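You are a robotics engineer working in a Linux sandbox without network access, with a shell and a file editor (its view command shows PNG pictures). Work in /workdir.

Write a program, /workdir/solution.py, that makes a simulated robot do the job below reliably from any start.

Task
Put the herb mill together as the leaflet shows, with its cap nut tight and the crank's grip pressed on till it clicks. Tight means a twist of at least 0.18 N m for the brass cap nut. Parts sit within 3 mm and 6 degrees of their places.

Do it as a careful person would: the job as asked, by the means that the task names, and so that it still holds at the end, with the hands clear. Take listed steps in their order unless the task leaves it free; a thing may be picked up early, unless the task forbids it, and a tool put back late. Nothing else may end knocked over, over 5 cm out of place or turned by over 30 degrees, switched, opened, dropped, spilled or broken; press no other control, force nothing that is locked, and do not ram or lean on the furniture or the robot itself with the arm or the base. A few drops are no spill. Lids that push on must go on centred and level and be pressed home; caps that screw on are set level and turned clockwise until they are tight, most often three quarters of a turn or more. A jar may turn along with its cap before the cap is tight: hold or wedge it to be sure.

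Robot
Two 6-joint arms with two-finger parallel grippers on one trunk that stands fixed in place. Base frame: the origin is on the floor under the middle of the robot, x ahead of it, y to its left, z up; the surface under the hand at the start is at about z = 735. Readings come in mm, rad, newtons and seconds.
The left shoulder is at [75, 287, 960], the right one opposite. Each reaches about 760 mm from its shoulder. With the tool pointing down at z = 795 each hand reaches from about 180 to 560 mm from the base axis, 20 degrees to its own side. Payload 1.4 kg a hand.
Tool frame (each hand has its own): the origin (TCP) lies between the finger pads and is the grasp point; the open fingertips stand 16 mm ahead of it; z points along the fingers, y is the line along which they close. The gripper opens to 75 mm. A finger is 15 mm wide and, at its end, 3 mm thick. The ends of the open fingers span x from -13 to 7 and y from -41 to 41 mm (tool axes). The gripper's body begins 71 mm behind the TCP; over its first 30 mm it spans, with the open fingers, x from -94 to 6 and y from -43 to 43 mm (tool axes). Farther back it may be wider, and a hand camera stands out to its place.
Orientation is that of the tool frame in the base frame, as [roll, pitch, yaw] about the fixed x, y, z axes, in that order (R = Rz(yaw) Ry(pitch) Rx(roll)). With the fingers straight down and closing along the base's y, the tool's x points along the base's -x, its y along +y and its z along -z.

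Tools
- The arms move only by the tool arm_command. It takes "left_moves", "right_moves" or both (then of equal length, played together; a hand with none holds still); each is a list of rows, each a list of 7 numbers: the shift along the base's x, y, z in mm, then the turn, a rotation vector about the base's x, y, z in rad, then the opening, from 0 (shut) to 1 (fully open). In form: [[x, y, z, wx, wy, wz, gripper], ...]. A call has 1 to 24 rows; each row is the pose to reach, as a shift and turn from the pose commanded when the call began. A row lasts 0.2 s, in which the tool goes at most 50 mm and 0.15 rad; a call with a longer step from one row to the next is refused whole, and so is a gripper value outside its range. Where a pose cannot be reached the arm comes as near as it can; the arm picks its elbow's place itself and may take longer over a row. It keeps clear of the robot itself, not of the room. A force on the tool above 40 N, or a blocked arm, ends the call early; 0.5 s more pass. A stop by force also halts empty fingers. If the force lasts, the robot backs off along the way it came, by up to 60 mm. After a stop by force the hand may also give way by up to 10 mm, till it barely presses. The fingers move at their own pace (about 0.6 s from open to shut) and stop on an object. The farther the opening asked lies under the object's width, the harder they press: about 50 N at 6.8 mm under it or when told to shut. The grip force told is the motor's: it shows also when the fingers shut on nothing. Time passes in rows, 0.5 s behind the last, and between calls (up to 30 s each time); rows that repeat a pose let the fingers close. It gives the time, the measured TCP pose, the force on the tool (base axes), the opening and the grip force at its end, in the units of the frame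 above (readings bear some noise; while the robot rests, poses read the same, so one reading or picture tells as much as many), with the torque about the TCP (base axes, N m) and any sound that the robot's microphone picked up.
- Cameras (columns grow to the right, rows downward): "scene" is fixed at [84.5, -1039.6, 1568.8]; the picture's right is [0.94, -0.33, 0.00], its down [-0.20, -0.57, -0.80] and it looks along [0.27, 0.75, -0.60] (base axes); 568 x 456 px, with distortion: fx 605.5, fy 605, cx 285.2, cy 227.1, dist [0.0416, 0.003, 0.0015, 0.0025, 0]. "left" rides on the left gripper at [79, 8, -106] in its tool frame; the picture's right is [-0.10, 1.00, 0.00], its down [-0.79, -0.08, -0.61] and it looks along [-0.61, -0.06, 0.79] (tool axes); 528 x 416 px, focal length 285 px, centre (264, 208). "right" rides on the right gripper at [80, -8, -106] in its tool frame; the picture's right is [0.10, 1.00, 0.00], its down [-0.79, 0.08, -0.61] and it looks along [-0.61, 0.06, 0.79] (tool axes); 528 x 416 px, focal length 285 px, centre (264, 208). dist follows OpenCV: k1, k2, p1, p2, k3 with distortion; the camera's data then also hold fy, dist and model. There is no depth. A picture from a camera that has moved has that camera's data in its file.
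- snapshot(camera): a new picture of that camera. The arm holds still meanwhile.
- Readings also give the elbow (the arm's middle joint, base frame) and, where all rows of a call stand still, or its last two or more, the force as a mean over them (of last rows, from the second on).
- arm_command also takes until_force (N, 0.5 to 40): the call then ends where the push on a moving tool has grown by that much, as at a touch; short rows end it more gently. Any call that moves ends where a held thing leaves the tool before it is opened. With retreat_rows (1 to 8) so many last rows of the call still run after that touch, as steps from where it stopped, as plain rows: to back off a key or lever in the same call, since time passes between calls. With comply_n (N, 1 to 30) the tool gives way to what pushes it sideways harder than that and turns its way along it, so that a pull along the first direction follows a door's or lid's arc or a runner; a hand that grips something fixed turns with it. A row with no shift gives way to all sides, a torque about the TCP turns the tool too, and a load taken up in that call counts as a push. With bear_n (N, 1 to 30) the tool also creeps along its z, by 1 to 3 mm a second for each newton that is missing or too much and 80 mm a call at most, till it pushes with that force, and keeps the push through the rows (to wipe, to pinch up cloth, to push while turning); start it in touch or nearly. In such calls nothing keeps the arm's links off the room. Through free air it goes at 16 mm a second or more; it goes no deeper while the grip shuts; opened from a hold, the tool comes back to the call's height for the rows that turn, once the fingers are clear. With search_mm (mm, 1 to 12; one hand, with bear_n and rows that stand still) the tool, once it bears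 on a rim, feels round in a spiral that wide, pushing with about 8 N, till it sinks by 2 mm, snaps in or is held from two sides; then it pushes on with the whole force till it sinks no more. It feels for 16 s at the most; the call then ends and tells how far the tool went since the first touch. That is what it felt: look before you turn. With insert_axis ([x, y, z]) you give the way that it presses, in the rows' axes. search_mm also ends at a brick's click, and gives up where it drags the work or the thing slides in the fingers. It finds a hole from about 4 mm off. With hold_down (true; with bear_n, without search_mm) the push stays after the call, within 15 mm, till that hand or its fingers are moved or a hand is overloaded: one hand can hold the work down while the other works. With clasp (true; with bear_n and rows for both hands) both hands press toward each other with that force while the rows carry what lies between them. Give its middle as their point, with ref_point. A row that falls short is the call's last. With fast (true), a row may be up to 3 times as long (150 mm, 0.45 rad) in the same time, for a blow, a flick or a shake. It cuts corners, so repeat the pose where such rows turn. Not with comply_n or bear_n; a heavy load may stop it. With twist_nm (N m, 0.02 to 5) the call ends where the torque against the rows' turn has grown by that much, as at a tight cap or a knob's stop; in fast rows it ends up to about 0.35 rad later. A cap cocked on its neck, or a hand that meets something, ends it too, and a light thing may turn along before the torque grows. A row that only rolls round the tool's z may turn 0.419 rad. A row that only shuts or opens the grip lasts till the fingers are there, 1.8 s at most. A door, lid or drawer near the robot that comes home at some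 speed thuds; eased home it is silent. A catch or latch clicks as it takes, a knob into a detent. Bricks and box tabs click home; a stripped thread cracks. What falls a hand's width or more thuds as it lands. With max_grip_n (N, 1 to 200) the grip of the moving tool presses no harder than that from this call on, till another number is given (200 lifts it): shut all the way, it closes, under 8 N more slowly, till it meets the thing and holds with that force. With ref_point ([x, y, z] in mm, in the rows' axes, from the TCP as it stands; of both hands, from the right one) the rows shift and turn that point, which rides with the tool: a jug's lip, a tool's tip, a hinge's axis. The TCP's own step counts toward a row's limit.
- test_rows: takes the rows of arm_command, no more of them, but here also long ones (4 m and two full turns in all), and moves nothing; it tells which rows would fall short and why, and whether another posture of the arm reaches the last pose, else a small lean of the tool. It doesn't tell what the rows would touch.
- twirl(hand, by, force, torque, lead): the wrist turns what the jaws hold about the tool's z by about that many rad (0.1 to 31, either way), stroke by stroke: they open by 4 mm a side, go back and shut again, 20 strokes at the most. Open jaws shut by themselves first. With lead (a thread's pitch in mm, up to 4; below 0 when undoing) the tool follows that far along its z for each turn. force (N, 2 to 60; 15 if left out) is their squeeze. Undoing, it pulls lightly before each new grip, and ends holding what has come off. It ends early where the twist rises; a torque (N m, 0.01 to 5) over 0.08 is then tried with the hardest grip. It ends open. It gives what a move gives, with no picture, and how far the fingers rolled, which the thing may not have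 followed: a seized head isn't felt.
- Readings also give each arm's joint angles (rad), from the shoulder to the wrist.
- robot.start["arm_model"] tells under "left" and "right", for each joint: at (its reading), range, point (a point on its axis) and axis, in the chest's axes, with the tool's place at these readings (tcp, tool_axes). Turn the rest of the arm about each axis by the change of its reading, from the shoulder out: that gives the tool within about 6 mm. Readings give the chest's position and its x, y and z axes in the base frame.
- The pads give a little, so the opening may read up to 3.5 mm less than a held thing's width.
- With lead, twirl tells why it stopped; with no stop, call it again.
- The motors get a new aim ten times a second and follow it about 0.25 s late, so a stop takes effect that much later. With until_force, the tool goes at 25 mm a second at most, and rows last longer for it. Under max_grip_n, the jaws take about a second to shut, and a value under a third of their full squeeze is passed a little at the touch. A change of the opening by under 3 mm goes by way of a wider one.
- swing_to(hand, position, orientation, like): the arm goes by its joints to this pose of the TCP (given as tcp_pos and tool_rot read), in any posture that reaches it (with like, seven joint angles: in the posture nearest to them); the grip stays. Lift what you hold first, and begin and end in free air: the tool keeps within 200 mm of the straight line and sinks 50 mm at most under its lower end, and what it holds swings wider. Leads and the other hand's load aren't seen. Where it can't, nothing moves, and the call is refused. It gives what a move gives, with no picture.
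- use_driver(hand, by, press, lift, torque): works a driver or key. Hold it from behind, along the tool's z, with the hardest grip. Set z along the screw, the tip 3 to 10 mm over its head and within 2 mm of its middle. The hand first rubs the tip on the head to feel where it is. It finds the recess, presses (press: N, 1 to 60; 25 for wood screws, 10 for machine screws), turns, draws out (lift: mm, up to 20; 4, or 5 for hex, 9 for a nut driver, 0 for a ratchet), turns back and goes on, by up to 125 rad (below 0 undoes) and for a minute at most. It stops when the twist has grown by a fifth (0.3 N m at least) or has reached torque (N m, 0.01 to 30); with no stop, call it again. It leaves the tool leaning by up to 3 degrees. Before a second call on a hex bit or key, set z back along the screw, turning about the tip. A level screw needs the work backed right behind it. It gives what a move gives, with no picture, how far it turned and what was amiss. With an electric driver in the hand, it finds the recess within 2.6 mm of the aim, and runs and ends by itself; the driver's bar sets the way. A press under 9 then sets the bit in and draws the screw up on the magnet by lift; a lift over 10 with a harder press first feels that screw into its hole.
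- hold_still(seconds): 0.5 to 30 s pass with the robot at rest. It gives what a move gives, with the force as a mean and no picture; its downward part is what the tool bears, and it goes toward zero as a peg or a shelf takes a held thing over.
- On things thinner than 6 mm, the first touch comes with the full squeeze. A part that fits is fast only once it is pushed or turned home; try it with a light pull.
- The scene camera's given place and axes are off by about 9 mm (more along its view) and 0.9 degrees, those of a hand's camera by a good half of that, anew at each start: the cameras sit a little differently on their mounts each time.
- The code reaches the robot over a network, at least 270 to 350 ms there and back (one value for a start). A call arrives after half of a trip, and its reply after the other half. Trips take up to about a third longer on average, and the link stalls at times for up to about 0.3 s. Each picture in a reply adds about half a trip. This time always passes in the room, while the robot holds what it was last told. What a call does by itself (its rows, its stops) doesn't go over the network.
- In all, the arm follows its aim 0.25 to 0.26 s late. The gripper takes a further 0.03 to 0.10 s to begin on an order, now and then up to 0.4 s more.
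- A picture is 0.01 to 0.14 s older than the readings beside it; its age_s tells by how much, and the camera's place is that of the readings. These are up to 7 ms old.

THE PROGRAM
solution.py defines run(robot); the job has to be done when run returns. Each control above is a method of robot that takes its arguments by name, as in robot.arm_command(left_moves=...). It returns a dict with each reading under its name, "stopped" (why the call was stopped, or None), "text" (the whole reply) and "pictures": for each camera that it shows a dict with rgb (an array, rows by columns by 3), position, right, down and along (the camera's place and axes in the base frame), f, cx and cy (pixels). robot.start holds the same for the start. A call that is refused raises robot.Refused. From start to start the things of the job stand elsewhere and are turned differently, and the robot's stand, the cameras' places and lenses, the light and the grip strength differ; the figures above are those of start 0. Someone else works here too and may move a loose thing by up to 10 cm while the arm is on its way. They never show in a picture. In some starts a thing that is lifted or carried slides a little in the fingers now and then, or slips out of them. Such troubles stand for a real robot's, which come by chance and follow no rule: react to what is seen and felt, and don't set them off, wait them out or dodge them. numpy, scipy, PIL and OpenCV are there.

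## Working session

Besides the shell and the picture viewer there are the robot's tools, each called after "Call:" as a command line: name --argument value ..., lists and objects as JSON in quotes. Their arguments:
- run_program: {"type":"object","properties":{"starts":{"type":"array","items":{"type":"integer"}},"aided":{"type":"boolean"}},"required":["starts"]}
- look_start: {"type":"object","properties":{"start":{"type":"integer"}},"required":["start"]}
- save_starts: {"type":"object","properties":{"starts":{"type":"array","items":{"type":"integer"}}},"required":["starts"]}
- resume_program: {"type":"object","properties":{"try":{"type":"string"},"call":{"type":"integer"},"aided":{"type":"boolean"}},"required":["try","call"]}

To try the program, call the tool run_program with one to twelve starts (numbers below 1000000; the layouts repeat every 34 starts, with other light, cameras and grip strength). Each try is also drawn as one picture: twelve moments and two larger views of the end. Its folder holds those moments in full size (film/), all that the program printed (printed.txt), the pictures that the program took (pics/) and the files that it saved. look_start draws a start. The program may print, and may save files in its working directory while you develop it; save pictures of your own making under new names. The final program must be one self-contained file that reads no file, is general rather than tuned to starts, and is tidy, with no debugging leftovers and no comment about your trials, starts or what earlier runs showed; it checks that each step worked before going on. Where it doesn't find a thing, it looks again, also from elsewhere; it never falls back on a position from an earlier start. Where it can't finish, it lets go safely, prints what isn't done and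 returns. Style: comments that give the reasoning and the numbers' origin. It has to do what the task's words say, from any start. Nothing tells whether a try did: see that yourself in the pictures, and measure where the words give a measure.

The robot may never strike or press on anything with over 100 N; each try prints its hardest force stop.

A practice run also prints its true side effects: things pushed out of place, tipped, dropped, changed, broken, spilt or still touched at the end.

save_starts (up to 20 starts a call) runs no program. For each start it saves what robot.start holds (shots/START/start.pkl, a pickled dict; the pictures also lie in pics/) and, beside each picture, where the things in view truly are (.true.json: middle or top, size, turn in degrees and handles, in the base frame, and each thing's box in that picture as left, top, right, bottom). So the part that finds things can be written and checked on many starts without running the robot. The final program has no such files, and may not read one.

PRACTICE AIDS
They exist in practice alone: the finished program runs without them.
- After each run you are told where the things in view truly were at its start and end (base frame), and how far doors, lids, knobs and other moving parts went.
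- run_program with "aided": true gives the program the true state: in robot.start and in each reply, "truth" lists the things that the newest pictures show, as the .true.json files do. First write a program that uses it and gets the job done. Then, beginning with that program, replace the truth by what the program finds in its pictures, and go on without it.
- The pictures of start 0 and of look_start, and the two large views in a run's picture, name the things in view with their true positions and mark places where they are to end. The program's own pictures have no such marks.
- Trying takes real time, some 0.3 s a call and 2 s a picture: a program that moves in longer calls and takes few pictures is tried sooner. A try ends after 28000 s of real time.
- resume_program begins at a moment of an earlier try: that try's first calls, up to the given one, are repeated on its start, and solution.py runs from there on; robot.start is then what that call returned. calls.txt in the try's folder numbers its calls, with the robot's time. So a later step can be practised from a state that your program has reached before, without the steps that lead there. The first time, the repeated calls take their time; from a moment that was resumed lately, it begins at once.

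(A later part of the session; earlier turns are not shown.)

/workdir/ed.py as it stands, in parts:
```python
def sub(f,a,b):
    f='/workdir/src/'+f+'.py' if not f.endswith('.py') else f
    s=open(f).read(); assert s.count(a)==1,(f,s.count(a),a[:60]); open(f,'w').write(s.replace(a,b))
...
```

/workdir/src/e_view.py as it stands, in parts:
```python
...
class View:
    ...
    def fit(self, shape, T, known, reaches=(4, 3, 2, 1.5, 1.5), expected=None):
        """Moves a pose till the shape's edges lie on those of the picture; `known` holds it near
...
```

```bash
cd /workdir; cat src/g_room.py src/h_plan.py
```

```text
# ---------------------------------------------------------------------------
# The room: what stands where, and how the arms get past it.
# ---------------------------------------------------------------------------

@cache
def hand_spheres(opening):
    """Spheres (x, y, z, radius) in the tool frame that cover a hand. The fingertips are bare
    points; farther back the radius adds room for what isn't known exactly."""
    spheres = []
    for piece, step, radius in zip(finger_pieces(opening), (5, 7, 12) * 2, (0, 2, 5) * 2):
        for a, b in ((0, 2), (1, 3)):
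            for left, right in span(piece[[a, b]], piece[[a + 4, b + 4]], step * 1.4):
                spheres += [(*point, radius) for point in span(left, right, step)]
    spheres += [(x, y, -78, 14) for x in span(-88, 0, 15) for y in span(-40, 40, 15)]
    spheres += [(-44, 0, z, 52) for z in (-115, -145)] + [(*point, 16) for point in span((0, 0, -115), (80, 0, -115), 20)]
    return np.array(spheres + [(86, 0, -112, 30)])


def arm_spheres(arm, joints, opening=None, load=None):
    """Centres and radii of spheres that cover an arm, its hand and a load (points in the tool frame)."""
    shoulder, elbow, forearm, wrist, tool = links(arm.base, joints)
    hand = hand_spheres(round(arm.opening if opening is None else opening))
    if load is not None:
        hand = np.vstack([hand, np.c_[load, np.zeros(len(load))]])
    centres = [apply(shoulder, span((0, 0, 130), (0, 0, UPPER_ARM), 70)), apply(elbow, span((-60, 0, 0), (-60, 0, 245), 50)),
               apply(wrist, [(0, 0, 0), (-60, 0, 0)]), apply(tool, hand[:, :3])]
    return np.concatenate(centres, -2), np.r_[np.full(11, 50.0), hand[:, 3]]


def load_of(arm):
    return apply(arm.hold, arm.held.shape.cloud) if arm.held else None


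class Room:
    def __init__(self, arms):
        self.arms, self.things = arms, {}

    def ground(self, points):
        """The height of the table or board under points."""
        if BOARD not in self.things:
            return np.full(points.shape[:-1], BOARD_TOP)
        x, y, _ = np.moveaxis(apply(inv(self.things[BOARD].pose), points), -1, 0)
        return TABLE + np.max([height * ((x > x0) & (x < x1) & (y > y0) & (y < y1)) for x0, x1, y0, y1, height in BOARD_BLOCKS], 0)

    def rested(self, part, T):
        """The pose in which a part comes to rest when it is let down from T: it tips for as
        long as its weight sinks."""
        centre, turn = apply(T, part.balance), T[:3, :3]
        ways = np.vstack([np.zeros(3), turned(2, np.arange(0, 360, 30))[:, :3, 0]])
        for step in np.radians([3] * 25 + [1] * 3 + [0.3] * 3):
            turns = rodrigues(step * ways) @ turn
            skin = centre + (part.skin - part.balance) @ np.swapaxes(turns, 1, 2)
            lift = (self.ground(skin) - skin[..., 2]).max(1)
            turn = turns[(lift + 0.05 * step * ways.any(1)).argmin()]
        return pose(centre + lift.min() * UP, turn) @ pose(-part.balance)

    def is_flat(self, part, T):
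        """Is the ground level under a part and 4 mm around it?"""
        skin = apply(T, part.skin)[:, None] + 4 * turned(2, [0, 90, 180, 270])[:, :3, 0]
        return np.ptp(self.ground(skin)) < 1

    def distance(self, points, parts, reach):
        """From points to the nearest of these parts, or `reach` if that is less."""
        flat = points.reshape(-1, 3)
        nearest = np.full(len(flat), float(reach))
        for part in parts:
            local = apply(inv(self.things[part].pose), flat)
            near = ((local > part.shape.cloud.min(0) - reach) & (local < part.shape.cloud.max(0) + reach)).all(1)
            if near.any():
                nearest[near] = np.minimum(nearest[near], part.shape.distance(local[near]))
        return nearest.reshape(points.shape[:-1])

    def fixed_distance(self, points):
        """From points to the robot's stand and arm columns, and to the wall on its left."""
        x, y, z = np.moveaxis(points, -1, 0)
        stand = norm(np.maximum(np.stack([x - 162, np.abs(y) - 452, z - 862], -1), 0))
        column = norm(np.stack([x - 60, np.abs(y) - 300, np.maximum(z - 950, 0)], -1)) - 50
        wall = (self.things[BOARD].pose[1, 3] + 595 if BOARD in self.things else 470) - y
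        return np.minimum(np.minimum(stand, column), wall)

    def clearance(self, arm, joints, opening=None, load=None, snug=(), skip=(), other=None):
        """The least room around an arm, for each of a stack of joint angles. Toward the ground and
        the `snug` parts, whose places the camera will tell exactly, each mm counts as 4."""
        centres, radii = arm_spheres(arm, joints, opening, load)
        parts = [part for part in self.things if part not in skip]
        exact = np.minimum(centres[..., 2] - TABLE, self.distance(centres, [p for p in parts if p in snug or p is BOARD], 70))
        rough = np.minimum(self.fixed_distance(centres), self.distance(centres, [p for p in parts if p not in snug and p is not BOARD], 70))
        room = np.minimum(4 * (exact - radii), rough - radii - 2).min(-1)
        partner = self.arms[arm is self.arms[0]]
        others, sizes = arm_spheres(partner, partner.joints if other is None else other, load=load_of(partner))
        few, some = coarse(radii), coarse(sizes)
        apart = norm(centres[..., few, None, :] - others[some]) - radii[few, None] - sizes[some]
        return np.minimum(room, apart.min((-1, -2)) - 8)

    def route(self, arm, goal, skip=()):
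        """Joint angles that lead to the goal: straight there, or else first up, then over, then down."""
        start, best = arm.joints, (-np.inf, None)
        ends = np.array([start, goal])
        heights = forward(arm.base, ends)[:, 2, 3]
        wanted = min(15, self.clearance(arm, ends, load=load_of(arm), skip=skip).min() - 1)
        for level in [0, *(heights.max() + np.array([0, 20, 45, 75, 110, 150, 200]))]:
            rises = [[raised(arm, end, rise) for rise in span(0, max(0, level - height), 30)] for end, height in zip(ends, heights)]
            knots = np.array(rises[0] + rises[1][::-1])
            if np.isnan(knots).any():
                continue
            path = np.vstack([span(a, b, 0.04) for a, b in zip(knots, knots[1:])])
            room = self.clearance(arm, path, load=load_of(arm), skip=skip)
            tips = forward(arm.base, path)[:, :3, 3]
            aside = np.minimum(norm(tips[:, :2] - tips[0, :2]), norm(tips[:, :2] - tips[-1, :2]))
            spare = (room - np.minimum(15, wanted + aside / 3)).min()
            if spare >= 0:
                return knots[1:]
            best = max(best, (room.min(), knots[1:]), key=lambda found: found[0])
        if best[0] < min(0, wanted):
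            raise Trouble("there is no free way for the arm")
        return best[1]


def coarse(radii):
    """All large spheres and every fifth small one."""
    return (radii > 15) | (np.arange(len(radii)) % 5 == 0)


def raised(arm, joints, rise):
    """Joint angles for the tool that much higher; where it can't, it leans outward."""
    T = shifted(forward(arm.base, joints), rise * UP)
    side = np.cross(unit((T[:3, 3] - arm.base) * [1, 1, 0]), UP)
    leans = np.radians(np.arange(0, 61, 4))[:, None]
    found = inverse(arm.base, nudged(T, np.c_[0 * leans * side, leans * side]))
    good = (arm.slack(found) > min(0.05, arm.slack(joints) - 0.01)) & (np.abs(found - joints).max(1) < 1.5)
    return found[good.argmax()] if good.any() else np.full(6, np.nan)


# ---------------------------------------------------------------------------
# Planning: which arm holds a part in which way, and where it changes its hold if no
# single hold suits both ends.
# ---------------------------------------------------------------------------

def way_out(tool):
    """Upward, within the plane of the fingers."""
    closing = tool[..., :3, 1]
    return unit(UP - closing * closing[..., 2:])


def park_of(arm):
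    return inverse(arm.base, tool_at((200, 1.03 * arm.base[1], 1000)))


def open_for(grip):
    return min(75.0, grip.width + 16)


def pose_costs(room, arm, stations, opening, snug=(), load=None):
    """How awkward it is for an arm to pass through tool poses (one stack for each station on
    the way); infinite where it can't. Near a joint's end or another thing it costs more."""
    joints = inverse(arm.base, np.array(stations))
    slack = arm.slack(joints).min(0)
    cost = np.full(slack.shape, np.inf)
    good = slack > 0.07
    if good.any():
        parked = park_of(room.arms[arm is room.arms[0]])
        free = np.min([room.clearance(arm, each[good], opening, load, snug, other=parked) for each in joints], 0)
        cost[good] = np.where(free > 0, 12 * np.maximum(0.3 - slack[good], 0) + 0.3 * np.maximum(12 - free, 0), np.inf)
    return cost


def hold_costs(room, part, T, rise, picking, snug=()):
    """The cost of each hold [arm, spin, grip] on a part at pose T, with the hand coming down
    from `rise` above. To pick, it also needs a look from farther back."""
    thing = room.things[part]
    kept, thing.pose = thing.pose, T
    tools = T @ part.spins[:, None] @ np.array([grip.tool for grip in part.grips])
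    openings = np.array([open_for(grip) for grip in part.grips])
    costs = np.zeros((2,) + tools.shape[:2])
    for k, arm in enumerate(room.arms):
        for opening in set(openings):
            some = tools[:, openings == opening]
            stations = [some, shifted(some, rise * way_out(some))] + [some @ at(z=-70)] * picking
            costs[k][:, openings == opening] = pose_costs(room, arm, stations, opening, (part, *snug))
    thing.pose = kept
    return costs + np.abs([grip.lean for grip in part.grips]) / 20


def overlap(part, T=np.eye(4)):
    """How far the hand rises till its fingers are clear of a part."""
    return np.ptp(apply(T, part.shape.cloud)[:, 2]) * 0.6 + 12


def free_spots(room, part, count=5):
    """Level places with room around them, spread over the board, the handiest first."""
    board = room.things[BOARD].pose
    size = norm(part.shape.cloud - part.middle)[:].max()
    spots = apply(board, [(x, y, 9) for x in span(size - 140, 140 - size, 15) for y in span(-330, 330, 20)])
    others = [other for other in room.things if other not in (part, BOARD)]
    free = np.min([room.distance(spots + UP * z, others, 150) for z in (2, 25, 110)], 0) - size
    fittings = apply(board, [(-27, 313, 9), (-72, -243, 9), (-72, -301, 9)])
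    free = np.minimum(np.minimum(free, norm(spots[:, None] - fittings).min(1) - size - 15), spots[:, 0] - size - 175)
    cost = np.where(free > 8, np.abs(spots[:, 0] - 330) + 0.4 * np.abs(spots[:, 1]) + 4 * np.maximum(50 - free, 0), np.inf)
    found = []
    while len(found) < count and np.isfinite(cost.min()):
        found.append(spots[cost.argmin()])
        cost[norm(spots - found[-1]) < 100] = np.inf
    return found


def stops_for(room, part):
    """Poses in which a part may be set down on its way: upright, or lying as it lies now."""
    now = pose(turn=room.things[part].pose[:3, :3])
    turns = [turned(2, yaw) for yaw in range(0, 360 // len(part.spins), 30)]
    if tilt_of(now) > 60:
        turns += [turned(2, yaw) @ now for yaw in range(0, 360, 30)]
    return [room.rested(part, pose(spot) @ turn @ pose(-part.middle)) for spot in free_spots(room, part) for turn in turns]


HOP = 7.0       # setting a part down once more costs as much as a very awkward hold


def plan_hop(room, part, goals, rise, snug=(), allowed=True):
    """The first hop of the cheapest way to bring a part to one of the goal poses."""
    now = room.things[part].pose
    start = hold_costs(room, part, now, overlap(part, now), True)
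    ends = [(T, np.where(allowed, hold_costs(room, part, T, rise, False, snug), np.inf)) for T in goals]
    value = [0.0] * len(ends)
    if min((start.min(1) + cost.min(1)).min() for _, cost in ends) > HOP:
        ends += [(T, hold_costs(room, part, T, overlap(part, T), True)) for T in stops_for(room, part)]
        best = np.array([cost.min(1) for _, cost in ends])
        value = np.where(np.arange(len(ends)) < len(goals), 0, np.inf)
        for _ in range(4):
            onward = (best + value[:, None, None]).min(0)
            value = np.minimum(value, (best + onward).min((1, 2)) + HOP)
    totals = np.array([start.min(1) + cost.min(1) + rest for (_, cost), rest in zip(ends, value)])
    if not np.isfinite(totals.min()):
        raise Trouble(f"no hand can take the {part.name} from where it lies to where it belongs")
    end, side, k = np.unravel_index(totals.argmin(), totals.shape)
    T, cost = ends[end]
    first, last = part.spins[start[side, :, k].argmin()], part.spins[cost[side, :, k].argmin()]
    grip = part.grips[k]
    return SimpleNamespace(arm=room.arms[side], grip=grip, grasp=first @ grip.tool, to=T @ last @ inv(first),
                           final=end < len(goals), cost=totals.min())
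```

```bash
cd /workdir; cat src/i_hands.py src/j_stack.py
```

```text
# ---------------------------------------------------------------------------
# Handling: looking, picking and setting down.
# ---------------------------------------------------------------------------

def lever(source, to):
    """Turns a nudge about one pose's origin into the same nudge about another's."""
    out = np.eye(6)
    out[:3, 3:] = np.cross(to[:3, 3] - source[:3, 3], np.eye(3))
    return out


def hold_known(arm, doubt=1.0):
    """A held part can slide along the pads and swivel about the line between them, but not otherwise."""
    axes = np.kron(np.eye(2), arm.tool[:3, :3].T) @ lever(arm.tool @ arm.hold, arm.tool @ pose(PADS))
    return axes.T @ np.diag(np.r_[1.5 * doubt, 0.5, 1.5 * doubt, np.radians([1.5, 3 * doubt, 2])] ** -2.0) @ axes


class Hands:
    def __init__(self, robot):
        self.robot = robot
        self.arms = [Arm(robot, hand) for hand in BASES]
        self.room = Room(self.arms)
        self.things = self.room.things
        self.mounted = [MILL]

    def look(self, arm):
        return View(arm, self.robot.snapshot(camera=arm.hand)["pictures"][arm.hand])

    def go(self, arm, joints, skip=()):
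        """Takes an arm through free air to these joint angles, with the other one out of its way."""
        if np.isnan(joints).any():
            raise Trouble("a pose is out of reach")
        if arm.adrift:
            arm.resync()
        if not arm.follow(self.room.route(arm, joints, (arm.held, *skip)), 30 if arm.held else 42):
            raise Trouble("the arm was stopped on its way")

    def park(self, arm):
        if norm(arm.joints - park_of(arm)) > 0.15:
            self.go(arm, park_of(arm))

    def match(self, view, part, T, known, reach=0, depths=(0,), beside=None, expected=None):
        """Fits a part in a picture, near the pose T, with all other things as possible blockers."""
        view.blockers = [(other.shape, thing.pose) for other, thing in self.things.items()
                         if other not in (part, BOARD) and (beside is None or other in beside)]
        starts = [T]
        if reach:
            sight = unit(apply(T, part.middle) - view.eye)
            slides = sorted((view.slide(part.shape, shifted(T, sight * far), reach) for far in depths), key=lambda found: -found[0])
            starts = [start for _, start in slides[:2]]
        fit = max((view.fit(part.shape, start, known, (4, 3, 3, 2, 2, 1.5, 1.5), T if expected is None else expected)
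                   for start in starts), key=lambda fit: fit.share)
        note("match", view, part, T, fit)
        return fit

    def relocate(self, arm, part, reach, doubt):
        """Measures a loose part anew, from where the hand is. Its height is known best from
        the ground it lies on, and so is its tilt where that ground is flat."""
        thing, view = self.things[part], self.look(arm)
        flat = self.room.is_flat(part, thing.pose)
        expected = self.room.rested(part, thing.pose) if flat else pose(thing.pose[:3, 3] * [1, 1, 0] + thing.guess[2, 3] * UP, thing.guess[:3, :3])
        known = spread(max(doubt, 4), 2.5, 0.7 if flat else 6, 8 if len(part.spins) < 24 or tilt_of(expected) > 60 else 0.5)
        fit = self.match(view, part, thing.pose, known, reach, np.linspace(-doubt, doubt, 5), expected=expected)
        if fit.share < 0.45:
            raise Trouble(f"the {part.name} is not where it was")
        thing.pose = fit.pose

    def in_hand(self, arm, view, doubt=1.0):
        """Measures how the part sits between the fingers."""
        part = arm.held
        fit = self.match(view, part, view.tool @ arm.hold, hold_known(arm, doubt), 10, beside=())
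        if fit.share > 0.5:
            arm.hold = inv(view.tool) @ fit.pose
        self.things[part].pose = view.tool @ arm.hold
        return fit

    def pick(self, part, hop):
        arm, thing = hop.arm, self.things[part]
        self.park(self.arms[arm is self.arms[0]])
        arm.grip = 1.0
        self.go(arm, inverse(arm.base, thing.pose @ hop.grasp @ at(z=-70)))
        self.relocate(arm, part, 40, 12)
        arm.grip = open_for(hop.grip) / 75
        tool = thing.pose @ hop.grasp
        arm.line(shifted(tool, overlap(part, thing.pose) * way_out(tool)))
        self.relocate(arm, part, 12, 2)
        tool = thing.pose @ hop.grasp
        arm.poise(tool, PADS, 8)
        self.relocate(arm, part, 8, 1)
        arm.touch_down(thing.pose @ hop.grasp, PADS)
        self.relocate(arm, part, 8, 1)
        say("before closing", gap(thing.pose @ hop.grasp, arm.tool) * [1, 1, 1, 57, 57, 57])
        arm.set_grip(0, max_grip_n=200)
        say("closed", arm.opening, hop.grip.width, arm.reply[arm.hand + "_gripper_force"])
        if not hop.grip.width - 5 < arm.opening < hop.grip.width + 3:
            raise Trouble(f"the fingers missed the {part.name}")
        # The fingers bring the part to their middle.
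        hold = inv(arm.tool) @ thing.pose
        arm.held, arm.hold = part, shifted(hold, -apply(hold @ hop.grasp, PADS) * [0, 1, 0])
        before = arm.hold
        arm.line(shifted(arm.tool, 25 * UP), 10)
        fit = self.in_hand(arm, self.look(arm), 1.5)
        say("in hand", fit.share, gap(arm.hold, before) * [1, 1, 1, 57, 57, 57])

    def let_go(self, arm, rise):
        part = arm.held
        self.things[part].pose = arm.tool @ arm.hold
        arm.set_grip(min(75, arm.opening + 12))
        arm.held = None
        arm.line(shifted(arm.tool, rise * way_out(arm.tool)), 10, free=False)

    def set_down(self, arm, T):
        part = arm.held
        self.go(arm, inverse(arm.base, shifted(T, 25 * UP) @ inv(arm.hold)))
        self.in_hand(arm, self.look(arm))
        arm.line(shifted(T, 12 * UP) @ inv(arm.hold), 6)
        arm.line(shifted(T, -7 * UP) @ inv(arm.hold), 3, free=False)
        say("set down", gap(T, arm.tool @ arm.hold) * [1, 1, 1, 57, 57, 57], arm.force)
        self.let_go(arm, overlap(part, T))


# ---------------------------------------------------------------------------
# The stack on the mill. One camera can't tell a part that is higher from one that is nearer,
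# so the idle hand watches from the side.
# ---------------------------------------------------------------------------

def step(parent, play, tilt, start, gate, hover, offset=(0, 0)):
    """parent: what guides a part; play and tilt: how loosely (mm, degrees). Heights of the part's
    underside in the mill: where it hovers, where the aim is taken and where it meets its guide."""
    return SimpleNamespace(parent=parent, play=play, tilt=tilt, start=start, gate=gate, hover=hover, offset=offset)


STEPS = {SCREEN: step(MILL, 0.3, 0.5, 89, 83.6, 98), RING: step(MILL, 0.3, 0.5, 79, 73.6, 95),
         CONE: step(MILL, 0.4, 1.0, 89, 83.6, 102), HOPPER: step(RING, 0.5, 0.7, 97, 91.2, 195),
         LID: step(CONE, 0.25, 1.0, 187, 168.6, 196), SPACER: step(CONE, 0.35, 1.5, 187, 168.6, 196),
         CRANK: step(CONE, 1.0, 8.0, 187, 168.6, 196), NUT: step(CONE, 0.5, 2.0, 188, 182.6, 197),
         GRIP: step(CRANK, 0.5, 2.0, 193, 187, 202, (PIN, 0)), BOX: step(MILL, 0.8, 1.0, 0, 0, 0, (0, -49.6))}


class Stack(Hands):
    def place_of(self, part, yaw=None, height=None):
        """Where a part sits on its guide, or is on its way there; `yaw` counts from the guide's."""
        guide = self.things[STEPS[part].parent].pose
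        yaw = yaw_of(inv(guide) @ self.things[part].pose) if yaw is None else yaw
        return guide @ at(*STEPS[part].offset, (part.seat if height is None else height) - STEPS[part].parent.seat, yaw)

    def miss_of(self, part):
        """How a part lies against its place, in the place's axes (mm, degrees)."""
        return gap(inv(self.place_of(part)) @ self.things[part].pose, np.eye(4)) * np.r_[1, 1, 1, np.degrees([1, 1, 1])]

    def move_stack(self, T):
        by = gap(T @ inv(self.things[MILL].pose), np.eye(4))
        for part in self.mounted:
            self.things[part].pose = nudged(np.eye(4), by) @ self.things[part].pose

    def measure(self, arms, unsure=None):
        """Refines the poses of the mill, the parts on it and the part in the first arm's hand from a
        picture of each arm, by least squares. The second camera's own place is left open; the
        `unsure` part may sit wrongly. Gives the share of each part's outline that was seen to fit."""
        worker, held = arms[0], arms[0].held
        parts = list(self.mounted) + [held] * bool(held)
        terms, shares = [], {}

        def add(weight, offset, pull=np.zeros(6), robust=False, **blocks):
            rows = np.zeros((6, 6 * len(parts) + 6))
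            for index, block in blocks.values():
                rows[:, 6 * index:6 * index + 6] += block
            terms.append((rows, weight, weight @ offset - pull, offset, robust))

        sightings = []
        for arm in arms:
            view = self.look(arm)
            if held:
                self.things[held].pose = worker.tool @ worker.hold
            other = self.arms[arm is self.arms[0]]
            fit = self.match(view, MILL, self.things[MILL].pose, spread(4, 4, 1.5, 2), 18)
            if fit.share > 0.62 and fit.length > 200:
                if arm is worker:
                    self.move_stack(fit.pose)
                else:
                    by = self.things[MILL].pose @ inv(fit.pose)
                    view.camera, view.tool = by @ view.camera, by @ view.tool
            view.add_hand(other)
            for part in parts:
                loose = part is unsure or part is held
                known = spread(2.5, 2.5, 3, 3) if loose else spread(1.2, 1.0, 1 + STEPS[part].tilt if part is not MILL else 0.5, 2)
                fit = self.match(view, part, self.things[part].pose, known, 8 if loose else 4)
                if fit.length > (200 if part is MILL else 50):
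                    shares[part] = max(shares.get(part, 0), fit.share)
                    sightings += [(part, fit, arm is not worker)] * (fit.share > 0.55)

        for part, fit, aside in sightings:
            T = self.things[part].pose
            add(fit.weight * min(1, (fit.share - 0.45) / 0.3), gap(T, fit.pose), fit.pull, True, own=(parts.index(part), np.eye(6)),
                camera=(len(parts), aside * lever(self.things[MILL].pose, T)))
        add(spread(3, 3, 1, 1), np.zeros(6), own=(len(parts), np.eye(6)))
        for k, part in enumerate(parts):
            T = self.things[part].pose
            if part is MILL or part is held:
                add(hold_known(worker) if part is held else spread(3, 3, 1, 1), np.zeros(6), own=(k, np.eye(6)))
            else:
                how = STEPS[part]
                known = spread(5, 8, 10, 5) if part is unsure else spread(how.play, 0.3 + how.tilt / 4, how.tilt, 5)
                add(known, gap(T, self.place_of(part)), own=(k, np.eye(6)),
                    guide=(parts.index(how.parent), -lever(self.things[how.parent].pose, T)))
        change = np.zeros(6 * len(parts) + 6)
        for count in range(4):
            trust = [1 / (1 + (count > 0) * robust * (rows @ change + offset) @ weight @ (rows @ change + offset) / 12)
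                     for rows, weight, _, offset, robust in terms]
            change = -np.linalg.solve(sum(t * rows.T @ weight @ rows for t, (rows, weight, *_) in zip(trust, terms)),
                                      sum(t * rows.T @ pull for t, (rows, _, pull, *_) in zip(trust, terms)))
        for part, own in zip(parts, change.reshape(-1, 6)):
            self.things[part].pose = nudged(self.things[part].pose, own)
        if held:
            worker.hold = nudged(np.eye(4), gap(inv(worker.tool) @ self.things[held].pose, np.eye(4)))
        return shares

    def watch(self, worker, target, postures):
        """Brings the idle hand to where it sees a point from the side, clear of the working
        arm in these postures. Gives the arms whose cameras are of use."""
        arm = self.arms[worker is self.arms[0]]
        turn, dip, far = np.array(list(itertools.product(range(-75, 76, 15), (15, 25, 35, 45), (210, 240, 270, 310, 360)))).T
        yaw = heading(target - arm.base) + turn
        tools = tool_at([0, 0, 0], yaw, 60 - dip)
        sight = (turned(2, yaw) @ turned(1, dip))[:, :3, 0]
        joints = inverse(arm.base, shifted(tools, target - far[:, None] * sight - apply(tools, arm.mount[:3, 3])))
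        square_on = np.abs(np.cos(np.radians(yaw - heading(worker.tool[:3, :3] @ worker.mount[:3, 2]))))
        cost = np.where(arm.slack(joints) > 0.12, far / 60 + np.abs(dip - 25) / 15 + 5 * square_on ** 2, np.inf)
        arm.grip = 1.0
        for k in np.argsort(cost)[:np.isfinite(cost).sum()]:
            if min(self.room.clearance(arm, joints[k], 75, other=posture) for posture in postures) > 18:
                try:
                    self.go(arm, joints[k])
                    return [worker, arm]
                except Trouble:
                    if arm.adrift:
                        raise
        return [worker]

    def approach(self, arm, yaw):
        """Brings the held part over its guide and lowers it past the guide's tip."""
        part, how = arm.held, STEPS[arm.held]

        def tool(height):
            return self.place_of(part, yaw, height) @ inv(arm.hold)
        self.go(arm, inverse(arm.base, tool(how.hover)))
        arms = self.watch(arm, self.place_of(part, yaw, how.gate + 10)[:3, 3], [arm.joints, inverse(arm.base, tool(part.seat))])
        self.measure(arms)
        if how.hover - how.start > 25:
            arm.line(tool(how.start + 12), 8)
            self.measure(arms)
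        return arms, tool

    def thread(self, arms, tool):
        arm = arms[0]
        part, how = arm.held, STEPS[arm.held]
        arm.poise(tool(how.gate), arm.hold[:3, 3], how.start - how.gate + 1)
        for _ in range(4):
            shares = self.measure(arms)
            point, target = arm.hold[:3, 3], (tool(how.gate) @ arm.hold)[:3, 3]
            joints, rates = arm.steered(point, target)
            say("aim", self.miss_of(part), (joints - arm.joints)[3:5] * rates[3:5], {p.name[-6:]: int(100 * s) for p, s in shares.items()}, true_miss(part))
            if norm((joints - arm.joints)[3:5] * rates[3:5]) < 0.55:
                break
            if self.miss_of(part)[2] + part.seat < how.start - 3:
                arm.dip(point, (tool(how.start + 1) @ arm.hold)[2, 3])
            arm.take_aim(point, target)
        arm.dip(point, (tool(how.gate - 5) @ arm.hold)[2, 3], free=False)
```

```bash
cd /workdir; for f in dev_head.py mk.py ed.py e_setup.py e_head.py e9.py dl.py sh.py last.sh; do echo "### $f"; cat $f; done
```

```text
### dev_head.py


import pickle, time, traceback
np.set_printoptions(precision=1, suppress=True, linewidth=200)
KNOWN = {'t', 'text', 'stopped', 'pictures', 'truth', 'taken'}
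class Tap:
    def __init__(s, robot):
        global TAP
        TAP = s; s.r = robot; s.start = STATE['start'] if STATE else robot.start; s.Refused = robot.Refused; s.log = [('start', {}, s.start)]
        s.truth = {t['name']: t for t in robot.start.get('truth', [])}; s.notes = []; s.lines = []; s.states = {}
    def __getattr__(s, name):
        def call(**k):
            try: r = getattr(s.r, name)(**k)
            except s.Refused as e:
                s.log.append((name, k, {'refused': str(e)})); say('REFUSED', name, e); raise
            s.log.append((name, k, r))
            for t in r.get('truth', []): s.truth[t['name']] = t
            odd = [f'{a}: {b}' for a, b in r.items() if a not in KNOWN and not a.startswith(('left_', 'right_', 'chest', 'stops so', 'hardest')) and 'joints allow' not in a]
            if name != 'test_rows' and (r.get('stopped') or odd): say('  !!', name, r.get('stopped'), odd)
            return r
        return call
    def save(s):
        for n, k, r in s.log[1:]:
            for p in r.get('pictures', {}).values():
                if isinstance(p.get('rgb'), np.ndarray): p['png'] = cv2.imencode('.png', p['rgb'])[1]; p['rgb'] = None
        pickle.dump(s.log, open('log.pkl', 'wb')); pickle.dump((s.notes, s.states), open('notes.pkl', 'wb'))
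        open('say.txt', 'w').write('\n'.join(s.lines) + '\n')
    def keep(s, key, W):
        s.states[key] = dict(call=len(s.log) - 1, offset=STATE['call'] if STATE else 0, arms=[{k: (v.name if isinstance(v, Part) else v) for k, v in vars(a).items() if k not in ('robot', 'reply')} for a in W.arms],
            things={p.name: t.pose for p, t in W.things.items()}, mounted=[p.name for p in W.mounted], truth=dict(s.truth))
    def restore(s, W, st):
        N = {p.name: p for p in globals().values() if isinstance(p, Part)}
        for a, d in zip(W.arms, st['arms']): vars(a).update(d); a.held = N.get(a.held); a.read(s.start)
        for n, T in st['things'].items(): W.things[N[n]] = Thing(N[n], T)
        W.mounted = [N[n] for n in st['mounted']]; s.truth = {**st['truth'], **s.truth}
def say(*a):
    TAP.lines.append(f"[{len(TAP.log) - 1}] " + ' '.join(f'{x:.2f}' if isinstance(x, float) else str(x) for x in a))
def note(kind, view, part, T, fit):
    TAP.notes.append(dict(i=len(TAP.log) - 1, hand=view.arm.hand, part=part.name, T=T, pose=fit.pose, share=fit.share, length=fit.length, weight=fit.weight,
        camera=view.camera, tool=view.tool, errors=view.arm.errors, motor=view.motor, held=view.arm.held is part, mount=view.arm.mount, blockers=[([p.name for p in globals().values() if isinstance(p, Part) and p.shape is sh][0], B) for sh, B in view.blockers]))
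D6=np.array([1,1,1,57.3,57.3,57.3])
def tpose(t,P): return at(*t['centre'],t['yaw'])@pose(-P.middle)
def true_miss(P):
    if not TAP.truth: return ''
    t,m=TAP.truth[P.name],TAP.truth['mill body']; return 'TRUE',apply(turned(2,-m['yaw']),np.array(t['centre'])-m['centre'])+[0,0,MILL.middle[2]-P.middle[2]-P.seat],wrap(t['yaw']-m['yaw']),t['tilt']
### mk.py
import sys,glob,pickle,base64
src=''.join(open(f).read() for f in sorted(glob.glob('/workdir/src/*.py')))+open('/workdir/dev_head.py').read()
st='STATE = None\n'
if len(sys.argv)>2:
    d=sorted(glob.glob(sys.argv[2]))[-1]; S=pickle.load(open(d+'/notes.pkl','rb'))[1][sys.argv[3]]; L=pickle.load(open(d+'/log.pkl','rb'))
    last=[r for n,k,r in L[:S['call']+1] if 'left_opening' in r][-1]
    S['start']={**last,'pictures':{h:{k:v for k,v in p.items() if k!='rgb'} for h,p in L[0][2]['pictures'].items()}}
    S['call']+=S.get('offset',0)
    st=f'import base64\nSTATE = pickle.loads(base64.b64decode({base64.b64encode(pickle.dumps(S))!r}))\n'; print(d,'call',S['call'])
open('/workdir/solution.py','w').write(src+st+open(sys.argv[1]).read())
compile(open('/workdir/solution.py').read(),'s','exec')
### ed.py
def sub(f,a,b):
    f='/workdir/src/'+f+'.py' if not f.endswith('.py') else f
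    s=open(f).read(); assert s.count(a)==1,(f,s.count(a),a[:60]); open(f,'w').write(s.replace(a,b))
def between(f,a,z,b):
    f='/workdir/src/'+f+'.py' if not f.endswith('.py') else f
    s=open(f).read(); assert s.count(a)==1,(f,s.count(a),a[:60]); i=s.index(a); j=s.index(z,i) if z else len(s); open(f,'w').write(s[:i]+b+s[j:])
### e_setup.py
D6=np.array([1,1,1,57.3,57.3,57.3])
def tpose(t,P): return at(*t['centre'],t['yaw'])@pose(-P.middle)
def setup(robot):
    W=Hands(robot); T=robot.truth
    for a in W.arms: a.resync(); a.follow(park_of(a),40)
    t=T['mill body']; mill=Thing(MILL,tpose(t,MILL),spread(0.5,0.7,0.1+t['tilt'],0.5))
    for a in W.arms:
        s=np.sign(a.base[1]); find_mount(W.look(a))
        c=mill.middle; az=heading(c-a.base)
        C=np.array([(az+y,p,d) for y in range(-75,76,15) for p in range(-10,46,5) for d in (230,280,330)])
        P=tool_at([0,0,0],C[:,0],C[:,1]); ray=unit([-np.sin(0.28),0,np.cos(0.28)])
        P=shifted(P,c-apply(P,a.mount[:3,3])-C[:,2:]*(P[:,:3,:3]@ray)); J=inverse(a.base,P)
        ok=(a.slack(J)>0.12)&(P[:,2,3]>900)&(P[:,0,3]<560)&(s*P[:,1,3]>-110)&(P[:,1,3]<350)&(apply(P,a.mount[:3,3])[:,2]>920)
        J=J[ok]; got=[np.median(J,0)]; Wt=np.array([2,1,1,1,1.5,1])
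        for k in range(5): got.append(J[np.min([norm((J-g)*Wt) for g in got],0).argmax()])
        got=got[1:]
        while got:
            got.sort(key=lambda j:-norm(j-a.joints)); j=got.pop()
            mid=(j+a.joints)/2; Tm=forward(a.base,mid); up=inverse(a.base,shifted(Tm,[0,0,max(0,930-Tm[2,3])]))
            a.follow([mid if np.isnan(up).any() else up,j],40); v=W.look(a)
            sg=unit(mill.middle-v.eye); first=sum(x.arm is a for x in mill.sightings)<3
            tries=sorted([v.slide(MILL.shape,nudged(mill.pose,np.r_[sg*d,sg*r]),55 if first else 20) for d in ((-25,-12,0,12,25) if first else (0,)) for r in ((-.09,-.06,-.03,0,.03,.06,.09) if first else (0,))],key=lambda x:-x[0])
            f=max([v.fit(MILL.shape,X,spread(30,30,10,10),(5,5,4,4,3,3,2,2,1.5,1.5)) for _,X in tries[:3]],key=lambda f:f.share)
            if f.share>0.66: mill.saw(f); res=adjust(W.arms,[mill],2)
        a.follow(inverse(a.base,tool_at([300,s*200,1020],0,10)),40); W.look(a); a.follow(park_of(a),40)
    say('cal',len(mill.sightings),res)
    W.things[MILL]=mill; b=T.get('mill work board') or dict(centre=[440,0],yaw=-90); W.things[BOARD]=Thing(BOARD,at(*b['centre'][:2],735,b['yaw']+90))
    for P in PARTS: W.things[P]=Thing(P,tpose(T[P.name],P))
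    return W

### e_head.py

def fetch(W,part,goals,rise,allowed=True):
    for k in range(4):
        W.things[part]=Thing(part,W.room.rested(part,tpose(TAP.truth[part.name],part))); tilted=TAP.truth[part.name]['tilt']>4
        hop=plan_hop(W.room,part,goals,rise,W.mounted,allowed)
        say('==',part.name,hop.arm.hand,'lean',hop.grip.lean,'final',hop.final,hop.cost,hop.to[:3,3])
        W.pick(part,hop); arm=hop.arm
        if hop.final and not tilted: return hop
        W.set_down(arm,hop.to if not hop.final else at(*free_spots(W.room,part)[0],yaw_of(arm.tool@arm.hold))); W.look(arm)
def tr(*P): return [true_miss(p)[1:] for p in P]
### e9.py

def fetch(W,part,goals,rise,allowed=True):
    for k in range(4):
        W.things[part]=Thing(part,W.room.rested(part,tpose(TAP.truth[part.name],part))); tilted=TAP.truth[part.name]['tilt']>4
        hop=plan_hop(W.room,part,goals,rise,W.mounted,allowed)
        say('==',part.name,hop.arm.hand,'lean',hop.grip.lean,'final',hop.final,hop.cost,hop.to[:3,3])
        W.pick(part,hop); arm=hop.arm
        if hop.final and not tilted: return hop
        W.set_down(arm,hop.to if not hop.final else at(*free_spots(W.room,part)[0],yaw_of(arm.tool@arm.hold))); W.look(arm)
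def tr(*P): return [true_miss(p)[1:] for p in P]

def run(robot):
    robot=Tap(robot)
    try:
        W=Stack(robot); robot.restore(W,STATE); part=NUT
        W.things[CRANK].pose=W.place_of(CRANK)@at(11)@turned(1,15)@at(-11)
        hop=fetch(W,NUT,[W.place_of(NUT,0)],28,np.abs([g.lean for g in part.grips])<5); arm=hop.arm
        yaw=yaw_of(inv(W.things[CONE].pose)@hop.to); robot.keep('held',W)
        arms,tool=W.approach(arm,yaw); W.thread(arms,tool); W.measure(arms); say('dipped',W.miss_of(NUT),arm.force,tr(NUT,CRANK))
        arm.line(tool(165),2,free=False); W.measure(arms); say('pressed',W.miss_of(NUT),W.miss_of(CRANK),arm.force,tr(NUT,CRANK)); robot.keep('on',W)
    except Exception: print(traceback.format_exc()[-500:])
    robot.save()
### dl.py
import glob,os
for f in sorted(glob.glob('/workdir/src/*.py')): exec(compile(open(f).read(),f,'exec'))
from dv import load,snaps,mos
import pickle,time
BYNAME={p.name:p for p in PARTS+[MILL]}
def truth(L):
    T={}
    for n,k,r in L:
        for t in r.get('truth',[]): T[t['name']]=t
    return T
def tpose(t):
    P=BYNAME[t['name']]; T=at(*t['centre'],t['yaw'])
    return T@pose(-P.middle)
def views(L):
    A={h:Arm(SimpleNamespace(start=L[0][2]),h) for h in BASES}; out=[]
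    for i,(n,k,r) in enumerate(L):
        if 'left_opening' in r:
            for a in A.values(): a.read(r)
        if n=='snapshot' and k['camera']!='scene':
            v=View(A[k['camera']],r['pictures'][k['camera']]); v.tag=k.get('tag',''); v.i=i; out.append(v)
    return A,out
def show(v,items,out=400,half=None,text='',gamma=0.7):
    U=[v.project(apply(T,v.outline(sh,T)[0])) for sh,T in items]
    if len(U[0])==0: c=v.centre; half=264
    else: lo,hi=U[0].min(0),U[0].max(0); c=(lo+hi)/2; half=half or (hi-lo).max()/2+12
    k=out/(2*half); M=np.array([[-k,0,out/2+k*(c[0]-0.5)],[0,-k,out/2+k*(c[1]-0.5)]])
    im=cv2.warpAffine(np.ascontiguousarray(v.rgb[:,:,::-1]),M,(out,out),flags=cv2.INTER_CUBIC); im=(255*(im/255.)**gamma).astype(np.uint8)
    for u,col in zip(U,[(0,255,0),(255,255,0),(255,0,255),(0,128,255)]*5):
        for p in u: cv2.circle(im,tuple(np.round((out/2-k*(p-c))*16).astype(int).tolist()),10,col,-1,cv2.LINE_AA,4)
    cv2.putText(im,text,(4,14),0,0.5,(0,255,255),1); return im

ALL={p.name:p for p in globals().values() if isinstance(p,Part)}
class Run:
    def __init__(s,d):
        d=sorted(glob.glob(d))[-1]; s.d=d; s.L=load(d); s.N,s.S=pickle.load(open(d+'/notes.pkl','rb'))
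    def view(s,i):
        n,k,r=s.L[i]; h=k['camera']; st=s.L[0][2]
        a=Arm(SimpleNamespace(start={**st,'pictures':{h:r['pictures'][h]}}),h)
        a.read([x[2] for x in s.L[:i] if 'left_opening' in x[2]][-1])
        ns=[n for n in s.N if n['i']==i]
        if ns: a.errors,a.mount,a.motor=ns[0]['errors'],ns[0]['mount'],ns[0]['motor']
        v=View(a,r['pictures'][h]); v.notes=ns; (vars(v).update(camera=ns[-1]['camera'],tool=ns[-1]['tool']) if ns and 'camera' in ns[-1] else 0); v.truth={t['name']:t for t in r.get('truth',[])}; v.i=i; return v
    def draw(s,i,part=None,half=None,out=420,plain=False,gamma=0.7):
        v=s.view(i); U=[]
        for n in v.notes:
            v.blockers=[(ALL[b].shape,B) for b,B in n['blockers']]; U.append((n['part'],v.project(apply(n['pose'],v.outline(ALL[n['part']].shape,n['pose'])[0])),n))
        sel=[u for u in U if part is None or part in u[0]]
        if sel: n=sel[0][2]; u=v.project(apply(n['pose'],ALL[n['part']].shape.cloud)); u=np.clip(u,0,[528,416]); c=(u.min(0)+u.max(0))/2; half=half or np.ptp(u,axis=0).max()/2+15
        else: c=v.centre; half=half or 264
        k=out/(2*half); M=np.array([[-k,0,out/2+k*(c[0]-0.5)],[0,-k,out/2+k*(c[1]-0.5)]])
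        im=cv2.warpAffine(np.ascontiguousarray(v.rgb[:,:,::-1]),M,(out,out),flags=cv2.INTER_CUBIC); im=(255*(im/255.)**gamma).astype(np.uint8)
        if not plain:
            for (_,u,_),col in zip(U,[(0,255,0),(255,255,0),(255,0,255),(0,128,255)]*5):
                for p in u: cv2.circle(im,tuple(np.round((out/2-k*(p-c))*16).astype(int).tolist()),8,col,-1,cv2.LINE_AA,4)
        cv2.putText(im,f"{i} "+' '.join(f"{u[2]['share']:.2f}" for u in U),(4,14),0,0.5,(0,255,255),1); return im
### sh.py
from dl import *
import sys
ims=[]; cols=3
for arg in sys.argv[1:]:
    if arg.startswith('runs/'): R=Run(arg); continue
    if arg.startswith('cols='): cols=int(arg[5:]); continue
    p=(arg.split(':')+['','',''])[:4]; ims.append(R.draw(int(p[0]),p[1] or None,float(p[2]) if p[2] else None,plain=bool(p[3])))
mos(ims,'v/a.png',cols)
### last.sh
d=$(ls -d runs/* | tail -1); echo $d; cat $d/say.txt | sed 's/array//g; s/np.float64//g; s/, \+/,/g' | cut -c1-${1:-260} | tail -${2:-60}
```

```bash
cd /workdir; export OPENBLAS_NUM_THREADS=1; python3 - <<'E'
from ed import *
sub('j_stack',"""                    sightings += [(part, fit, arm is not worker)] * (fit.share > 0.55)
""","""                    if fit.share > 0.55:
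                        sightings.append((part, fit, arm is not worker))
""")
E
python3 mk.py e9.py 'runs/021_start14' end
```

```text
runs/021_start14 call 308
```

Call:
resume_program --try "021_start14" --call 308 --aided true

```text
start 14: the program ran to its end; ended at 837 s after 74 calls; force stops 0; side effects: mill nut is still touched; picture: runs/026_start14/film.png
truly, at the start (base frame, mm): mill body middle [409.0, 32.0, 786.0], turned 0.0 degrees; brass screen middle [372.0, 223.0, 751.0], turned -30.0 degrees; ring burr middle [477.0, 387.0, 759.0], turned 2.0 degrees; cone burr middle [350.0, 357.0, 799.0], turned 52.0 degrees; red hopper middle [596.0, 46.0, 769.0], turned 156.0 degrees; hopper lid middle [575.0, -273.0, 756.0], turned -153.0 degrees; white spacer middle [514.0, 187.0, 751.0], turned -157.0 degrees; crank middle [461.0, -266.0, 757.0], turned -75.0 degrees; catch box middle [628.0, -112.0, 761.0], turned 178.0 degrees; brass cap nut middle [300.0, -248.0, 747.0], turned 176.0 degrees; crank grip middle [346.0, -234.0, 762.0], turned -178.0 degrees; mill work board middle [461.0, 16.0, 745.0], turned -90.0 degrees
truly, at the end (base frame, mm): mill body middle [409.0, 32.0, 786.0], turned 0.0 degrees; ring burr middle [409.0, 32.0, 820.0], turned 0.0 degrees; red hopper middle [409.0, 31.0, 848.0], turned 79.0 degrees; hopper lid middle [409.0, 30.0, 879.0], turned -56.0 degrees; white spacer middle [409.0, 30.0, 899.0], turned -90.0 degrees; crank middle [434.0, 5.0, 913.0], turned -44.0 degrees; catch box middle [629.0, -112.0, 761.0], turned 179.0 degrees; brass cap nut middle [409.0, 28.0, 931.0], turned 139.0 degrees; crank grip middle [352.0, -234.0, 762.0], turned -178.0 degrees; mill work board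 middle [461.0, 16.0, 745.0], turned -90.0 degrees
truly, parts that move: door lever turns from 0 (shut) to 40 (open) degrees: -0 at the start, -0 to -0 on the way, -0 at the end
```

```bash
cd /workdir; sh last.sh 300 40
```

```text
runs/026_start14
[0] == brass cap nut right lean 0 final False 9.69 [ 335.6 -114.   744. ]
[15] before closing [-1.1  0.6 -2.6 -7.1 -1.8  1. ]
[16] closed 25.90 26.40 57.90
[18] in hand 0.6666944 [ 1.5 -0.3 -4.5 -0.4  3.1 -0.1]
[23] set down [ -0.   -0.7 -10.7  -0.    0.1  -0.1] [-1.7 -1.8 11.2]
[26] == brass cap nut left lean 0 final True 1.10 [408.2  37.5 908.8]
[46] before closing [1.2 0.9 1.5 0.1 0.4 0.7]
[47] closed 25.70 26.40 57.60
[49] in hand 0.8666667 [-1.1  0.2  0.6 -1.1  0.8  0. ]
[55] aim [ 0.6 -0.6 20.9  0.7  1.2  0. ] [-1.1  0.8] {'l body': 84,'hopper': 54,'er lid': 76,'spacer': 68,'crank': 84,'ap nut': 84} ('TRUE',([ 0. ,1. ,19.4]),136.0,2)
[59] aim [ 0.6 -1.1 15.9  1.1  1.7  0. ] [-0.5  1.2] {'l body': 80,'hopper': 92,'er lid': 79,'spacer': 89,'crank': 85,'ap nut': 83} ('TRUE',([ 1. ,0. ,15.4]),136.0,1)
[64] aim [ 0.8 -0.7 22.6  1.3  4.2  0. ] [-1.2  0.8] {'l body': 84,'e burr': 60,'hopper': 67,'er lid': 80,'spacer': 78,'crank': 83,'ap nut': 90} ('TRUE',([ 1. ,-1. ,22.4]),136.0,1)
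[67] aim [-2.5  0.5 23.   1.5  4.  -0. ] [ 1.6 -1.1] {'l body': 84,'er lid': 79,'spacer': 91,'crank': 81,'ap nut': 85} ('TRUE',([ 1. ,-2. ,21.4]),136.0,1)
[72] dipped [ 0.6  0.3 15.7  2.3  2.2 -0. ] [-0.9 -0.2  4.6] [(([ 0. ,-1. ,14.4]),136.0,1),(([ 26. ,-26. ,-5.5]),-45.0,15)]
[74] pressed [-0.9  0.1 10.2  2.1  1.5 -0. ] [-1.8  1.5  3.4  0.5 13.3  0. ] [1.2 0.9 9.6] [(([ 0. ,-4. ,8.4]),139.0,2),(([ 25. ,-27. ,-5.5]),-44.0,15)]
```

```bash
cd /workdir; export OPENBLAS_NUM_THREADS=1; cat runs/026_start14/calls.txt | tail -30 | cut -c1-150; python3 sh.py runs/026_start14 66:nut:70 67:nut:40 71:nut:70 72:nut:40 73:nut:70:p 74:nut:40:p 2>&1 | tail -5
```

```text
353 768.7 s arm_command
354 769.0 s snapshot
355 770.7 s arm_command
356 773.0 s arm_command
357 773.3 s snapshot
358 778.8 s arm_command
359 783.7 s arm_command
360 787.7 s arm_command
361 788.5 s snapshot
362 791.0 s arm_command
363 791.3 s snapshot
364 794.7 s arm_command
365 797.8 s arm_command
366 800.6 s arm_command
367 800.9 s snapshot
368 803.9 s arm_command
369 806.8 s arm_command
370 809.4 s arm_command
371 812.5 s arm_command
372 812.8 s snapshot
373 816.2 s arm_command
374 818.9 s arm_command
375 819.2 s snapshot
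376 822.6 s arm_command
377 824.9 s arm_command
378 827.7 s arm_command
379 831.0 s arm_command
380 831.3 s snapshot
381 836.5 s arm_command
382 836.8 s snapshot
    v=s.view(i); U=[]
  File "/workdir/dl.py", line 37, in view
    n,k,r=s.L[i]; h=k['camera']; st=s.L[0][2]
                    ~^^^^^^^^^^
KeyError: 'camera'
```

```bash
cd /workdir; export OPENBLAS_NUM_THREADS=1; python3 sh.py runs/026_start14 55:nut:70 59:nut:40 64:nut:40 67:nut:40 72:nut:70:p 74:nut:70:p 2>&1 | tail -5
```

```text
(no output)
```

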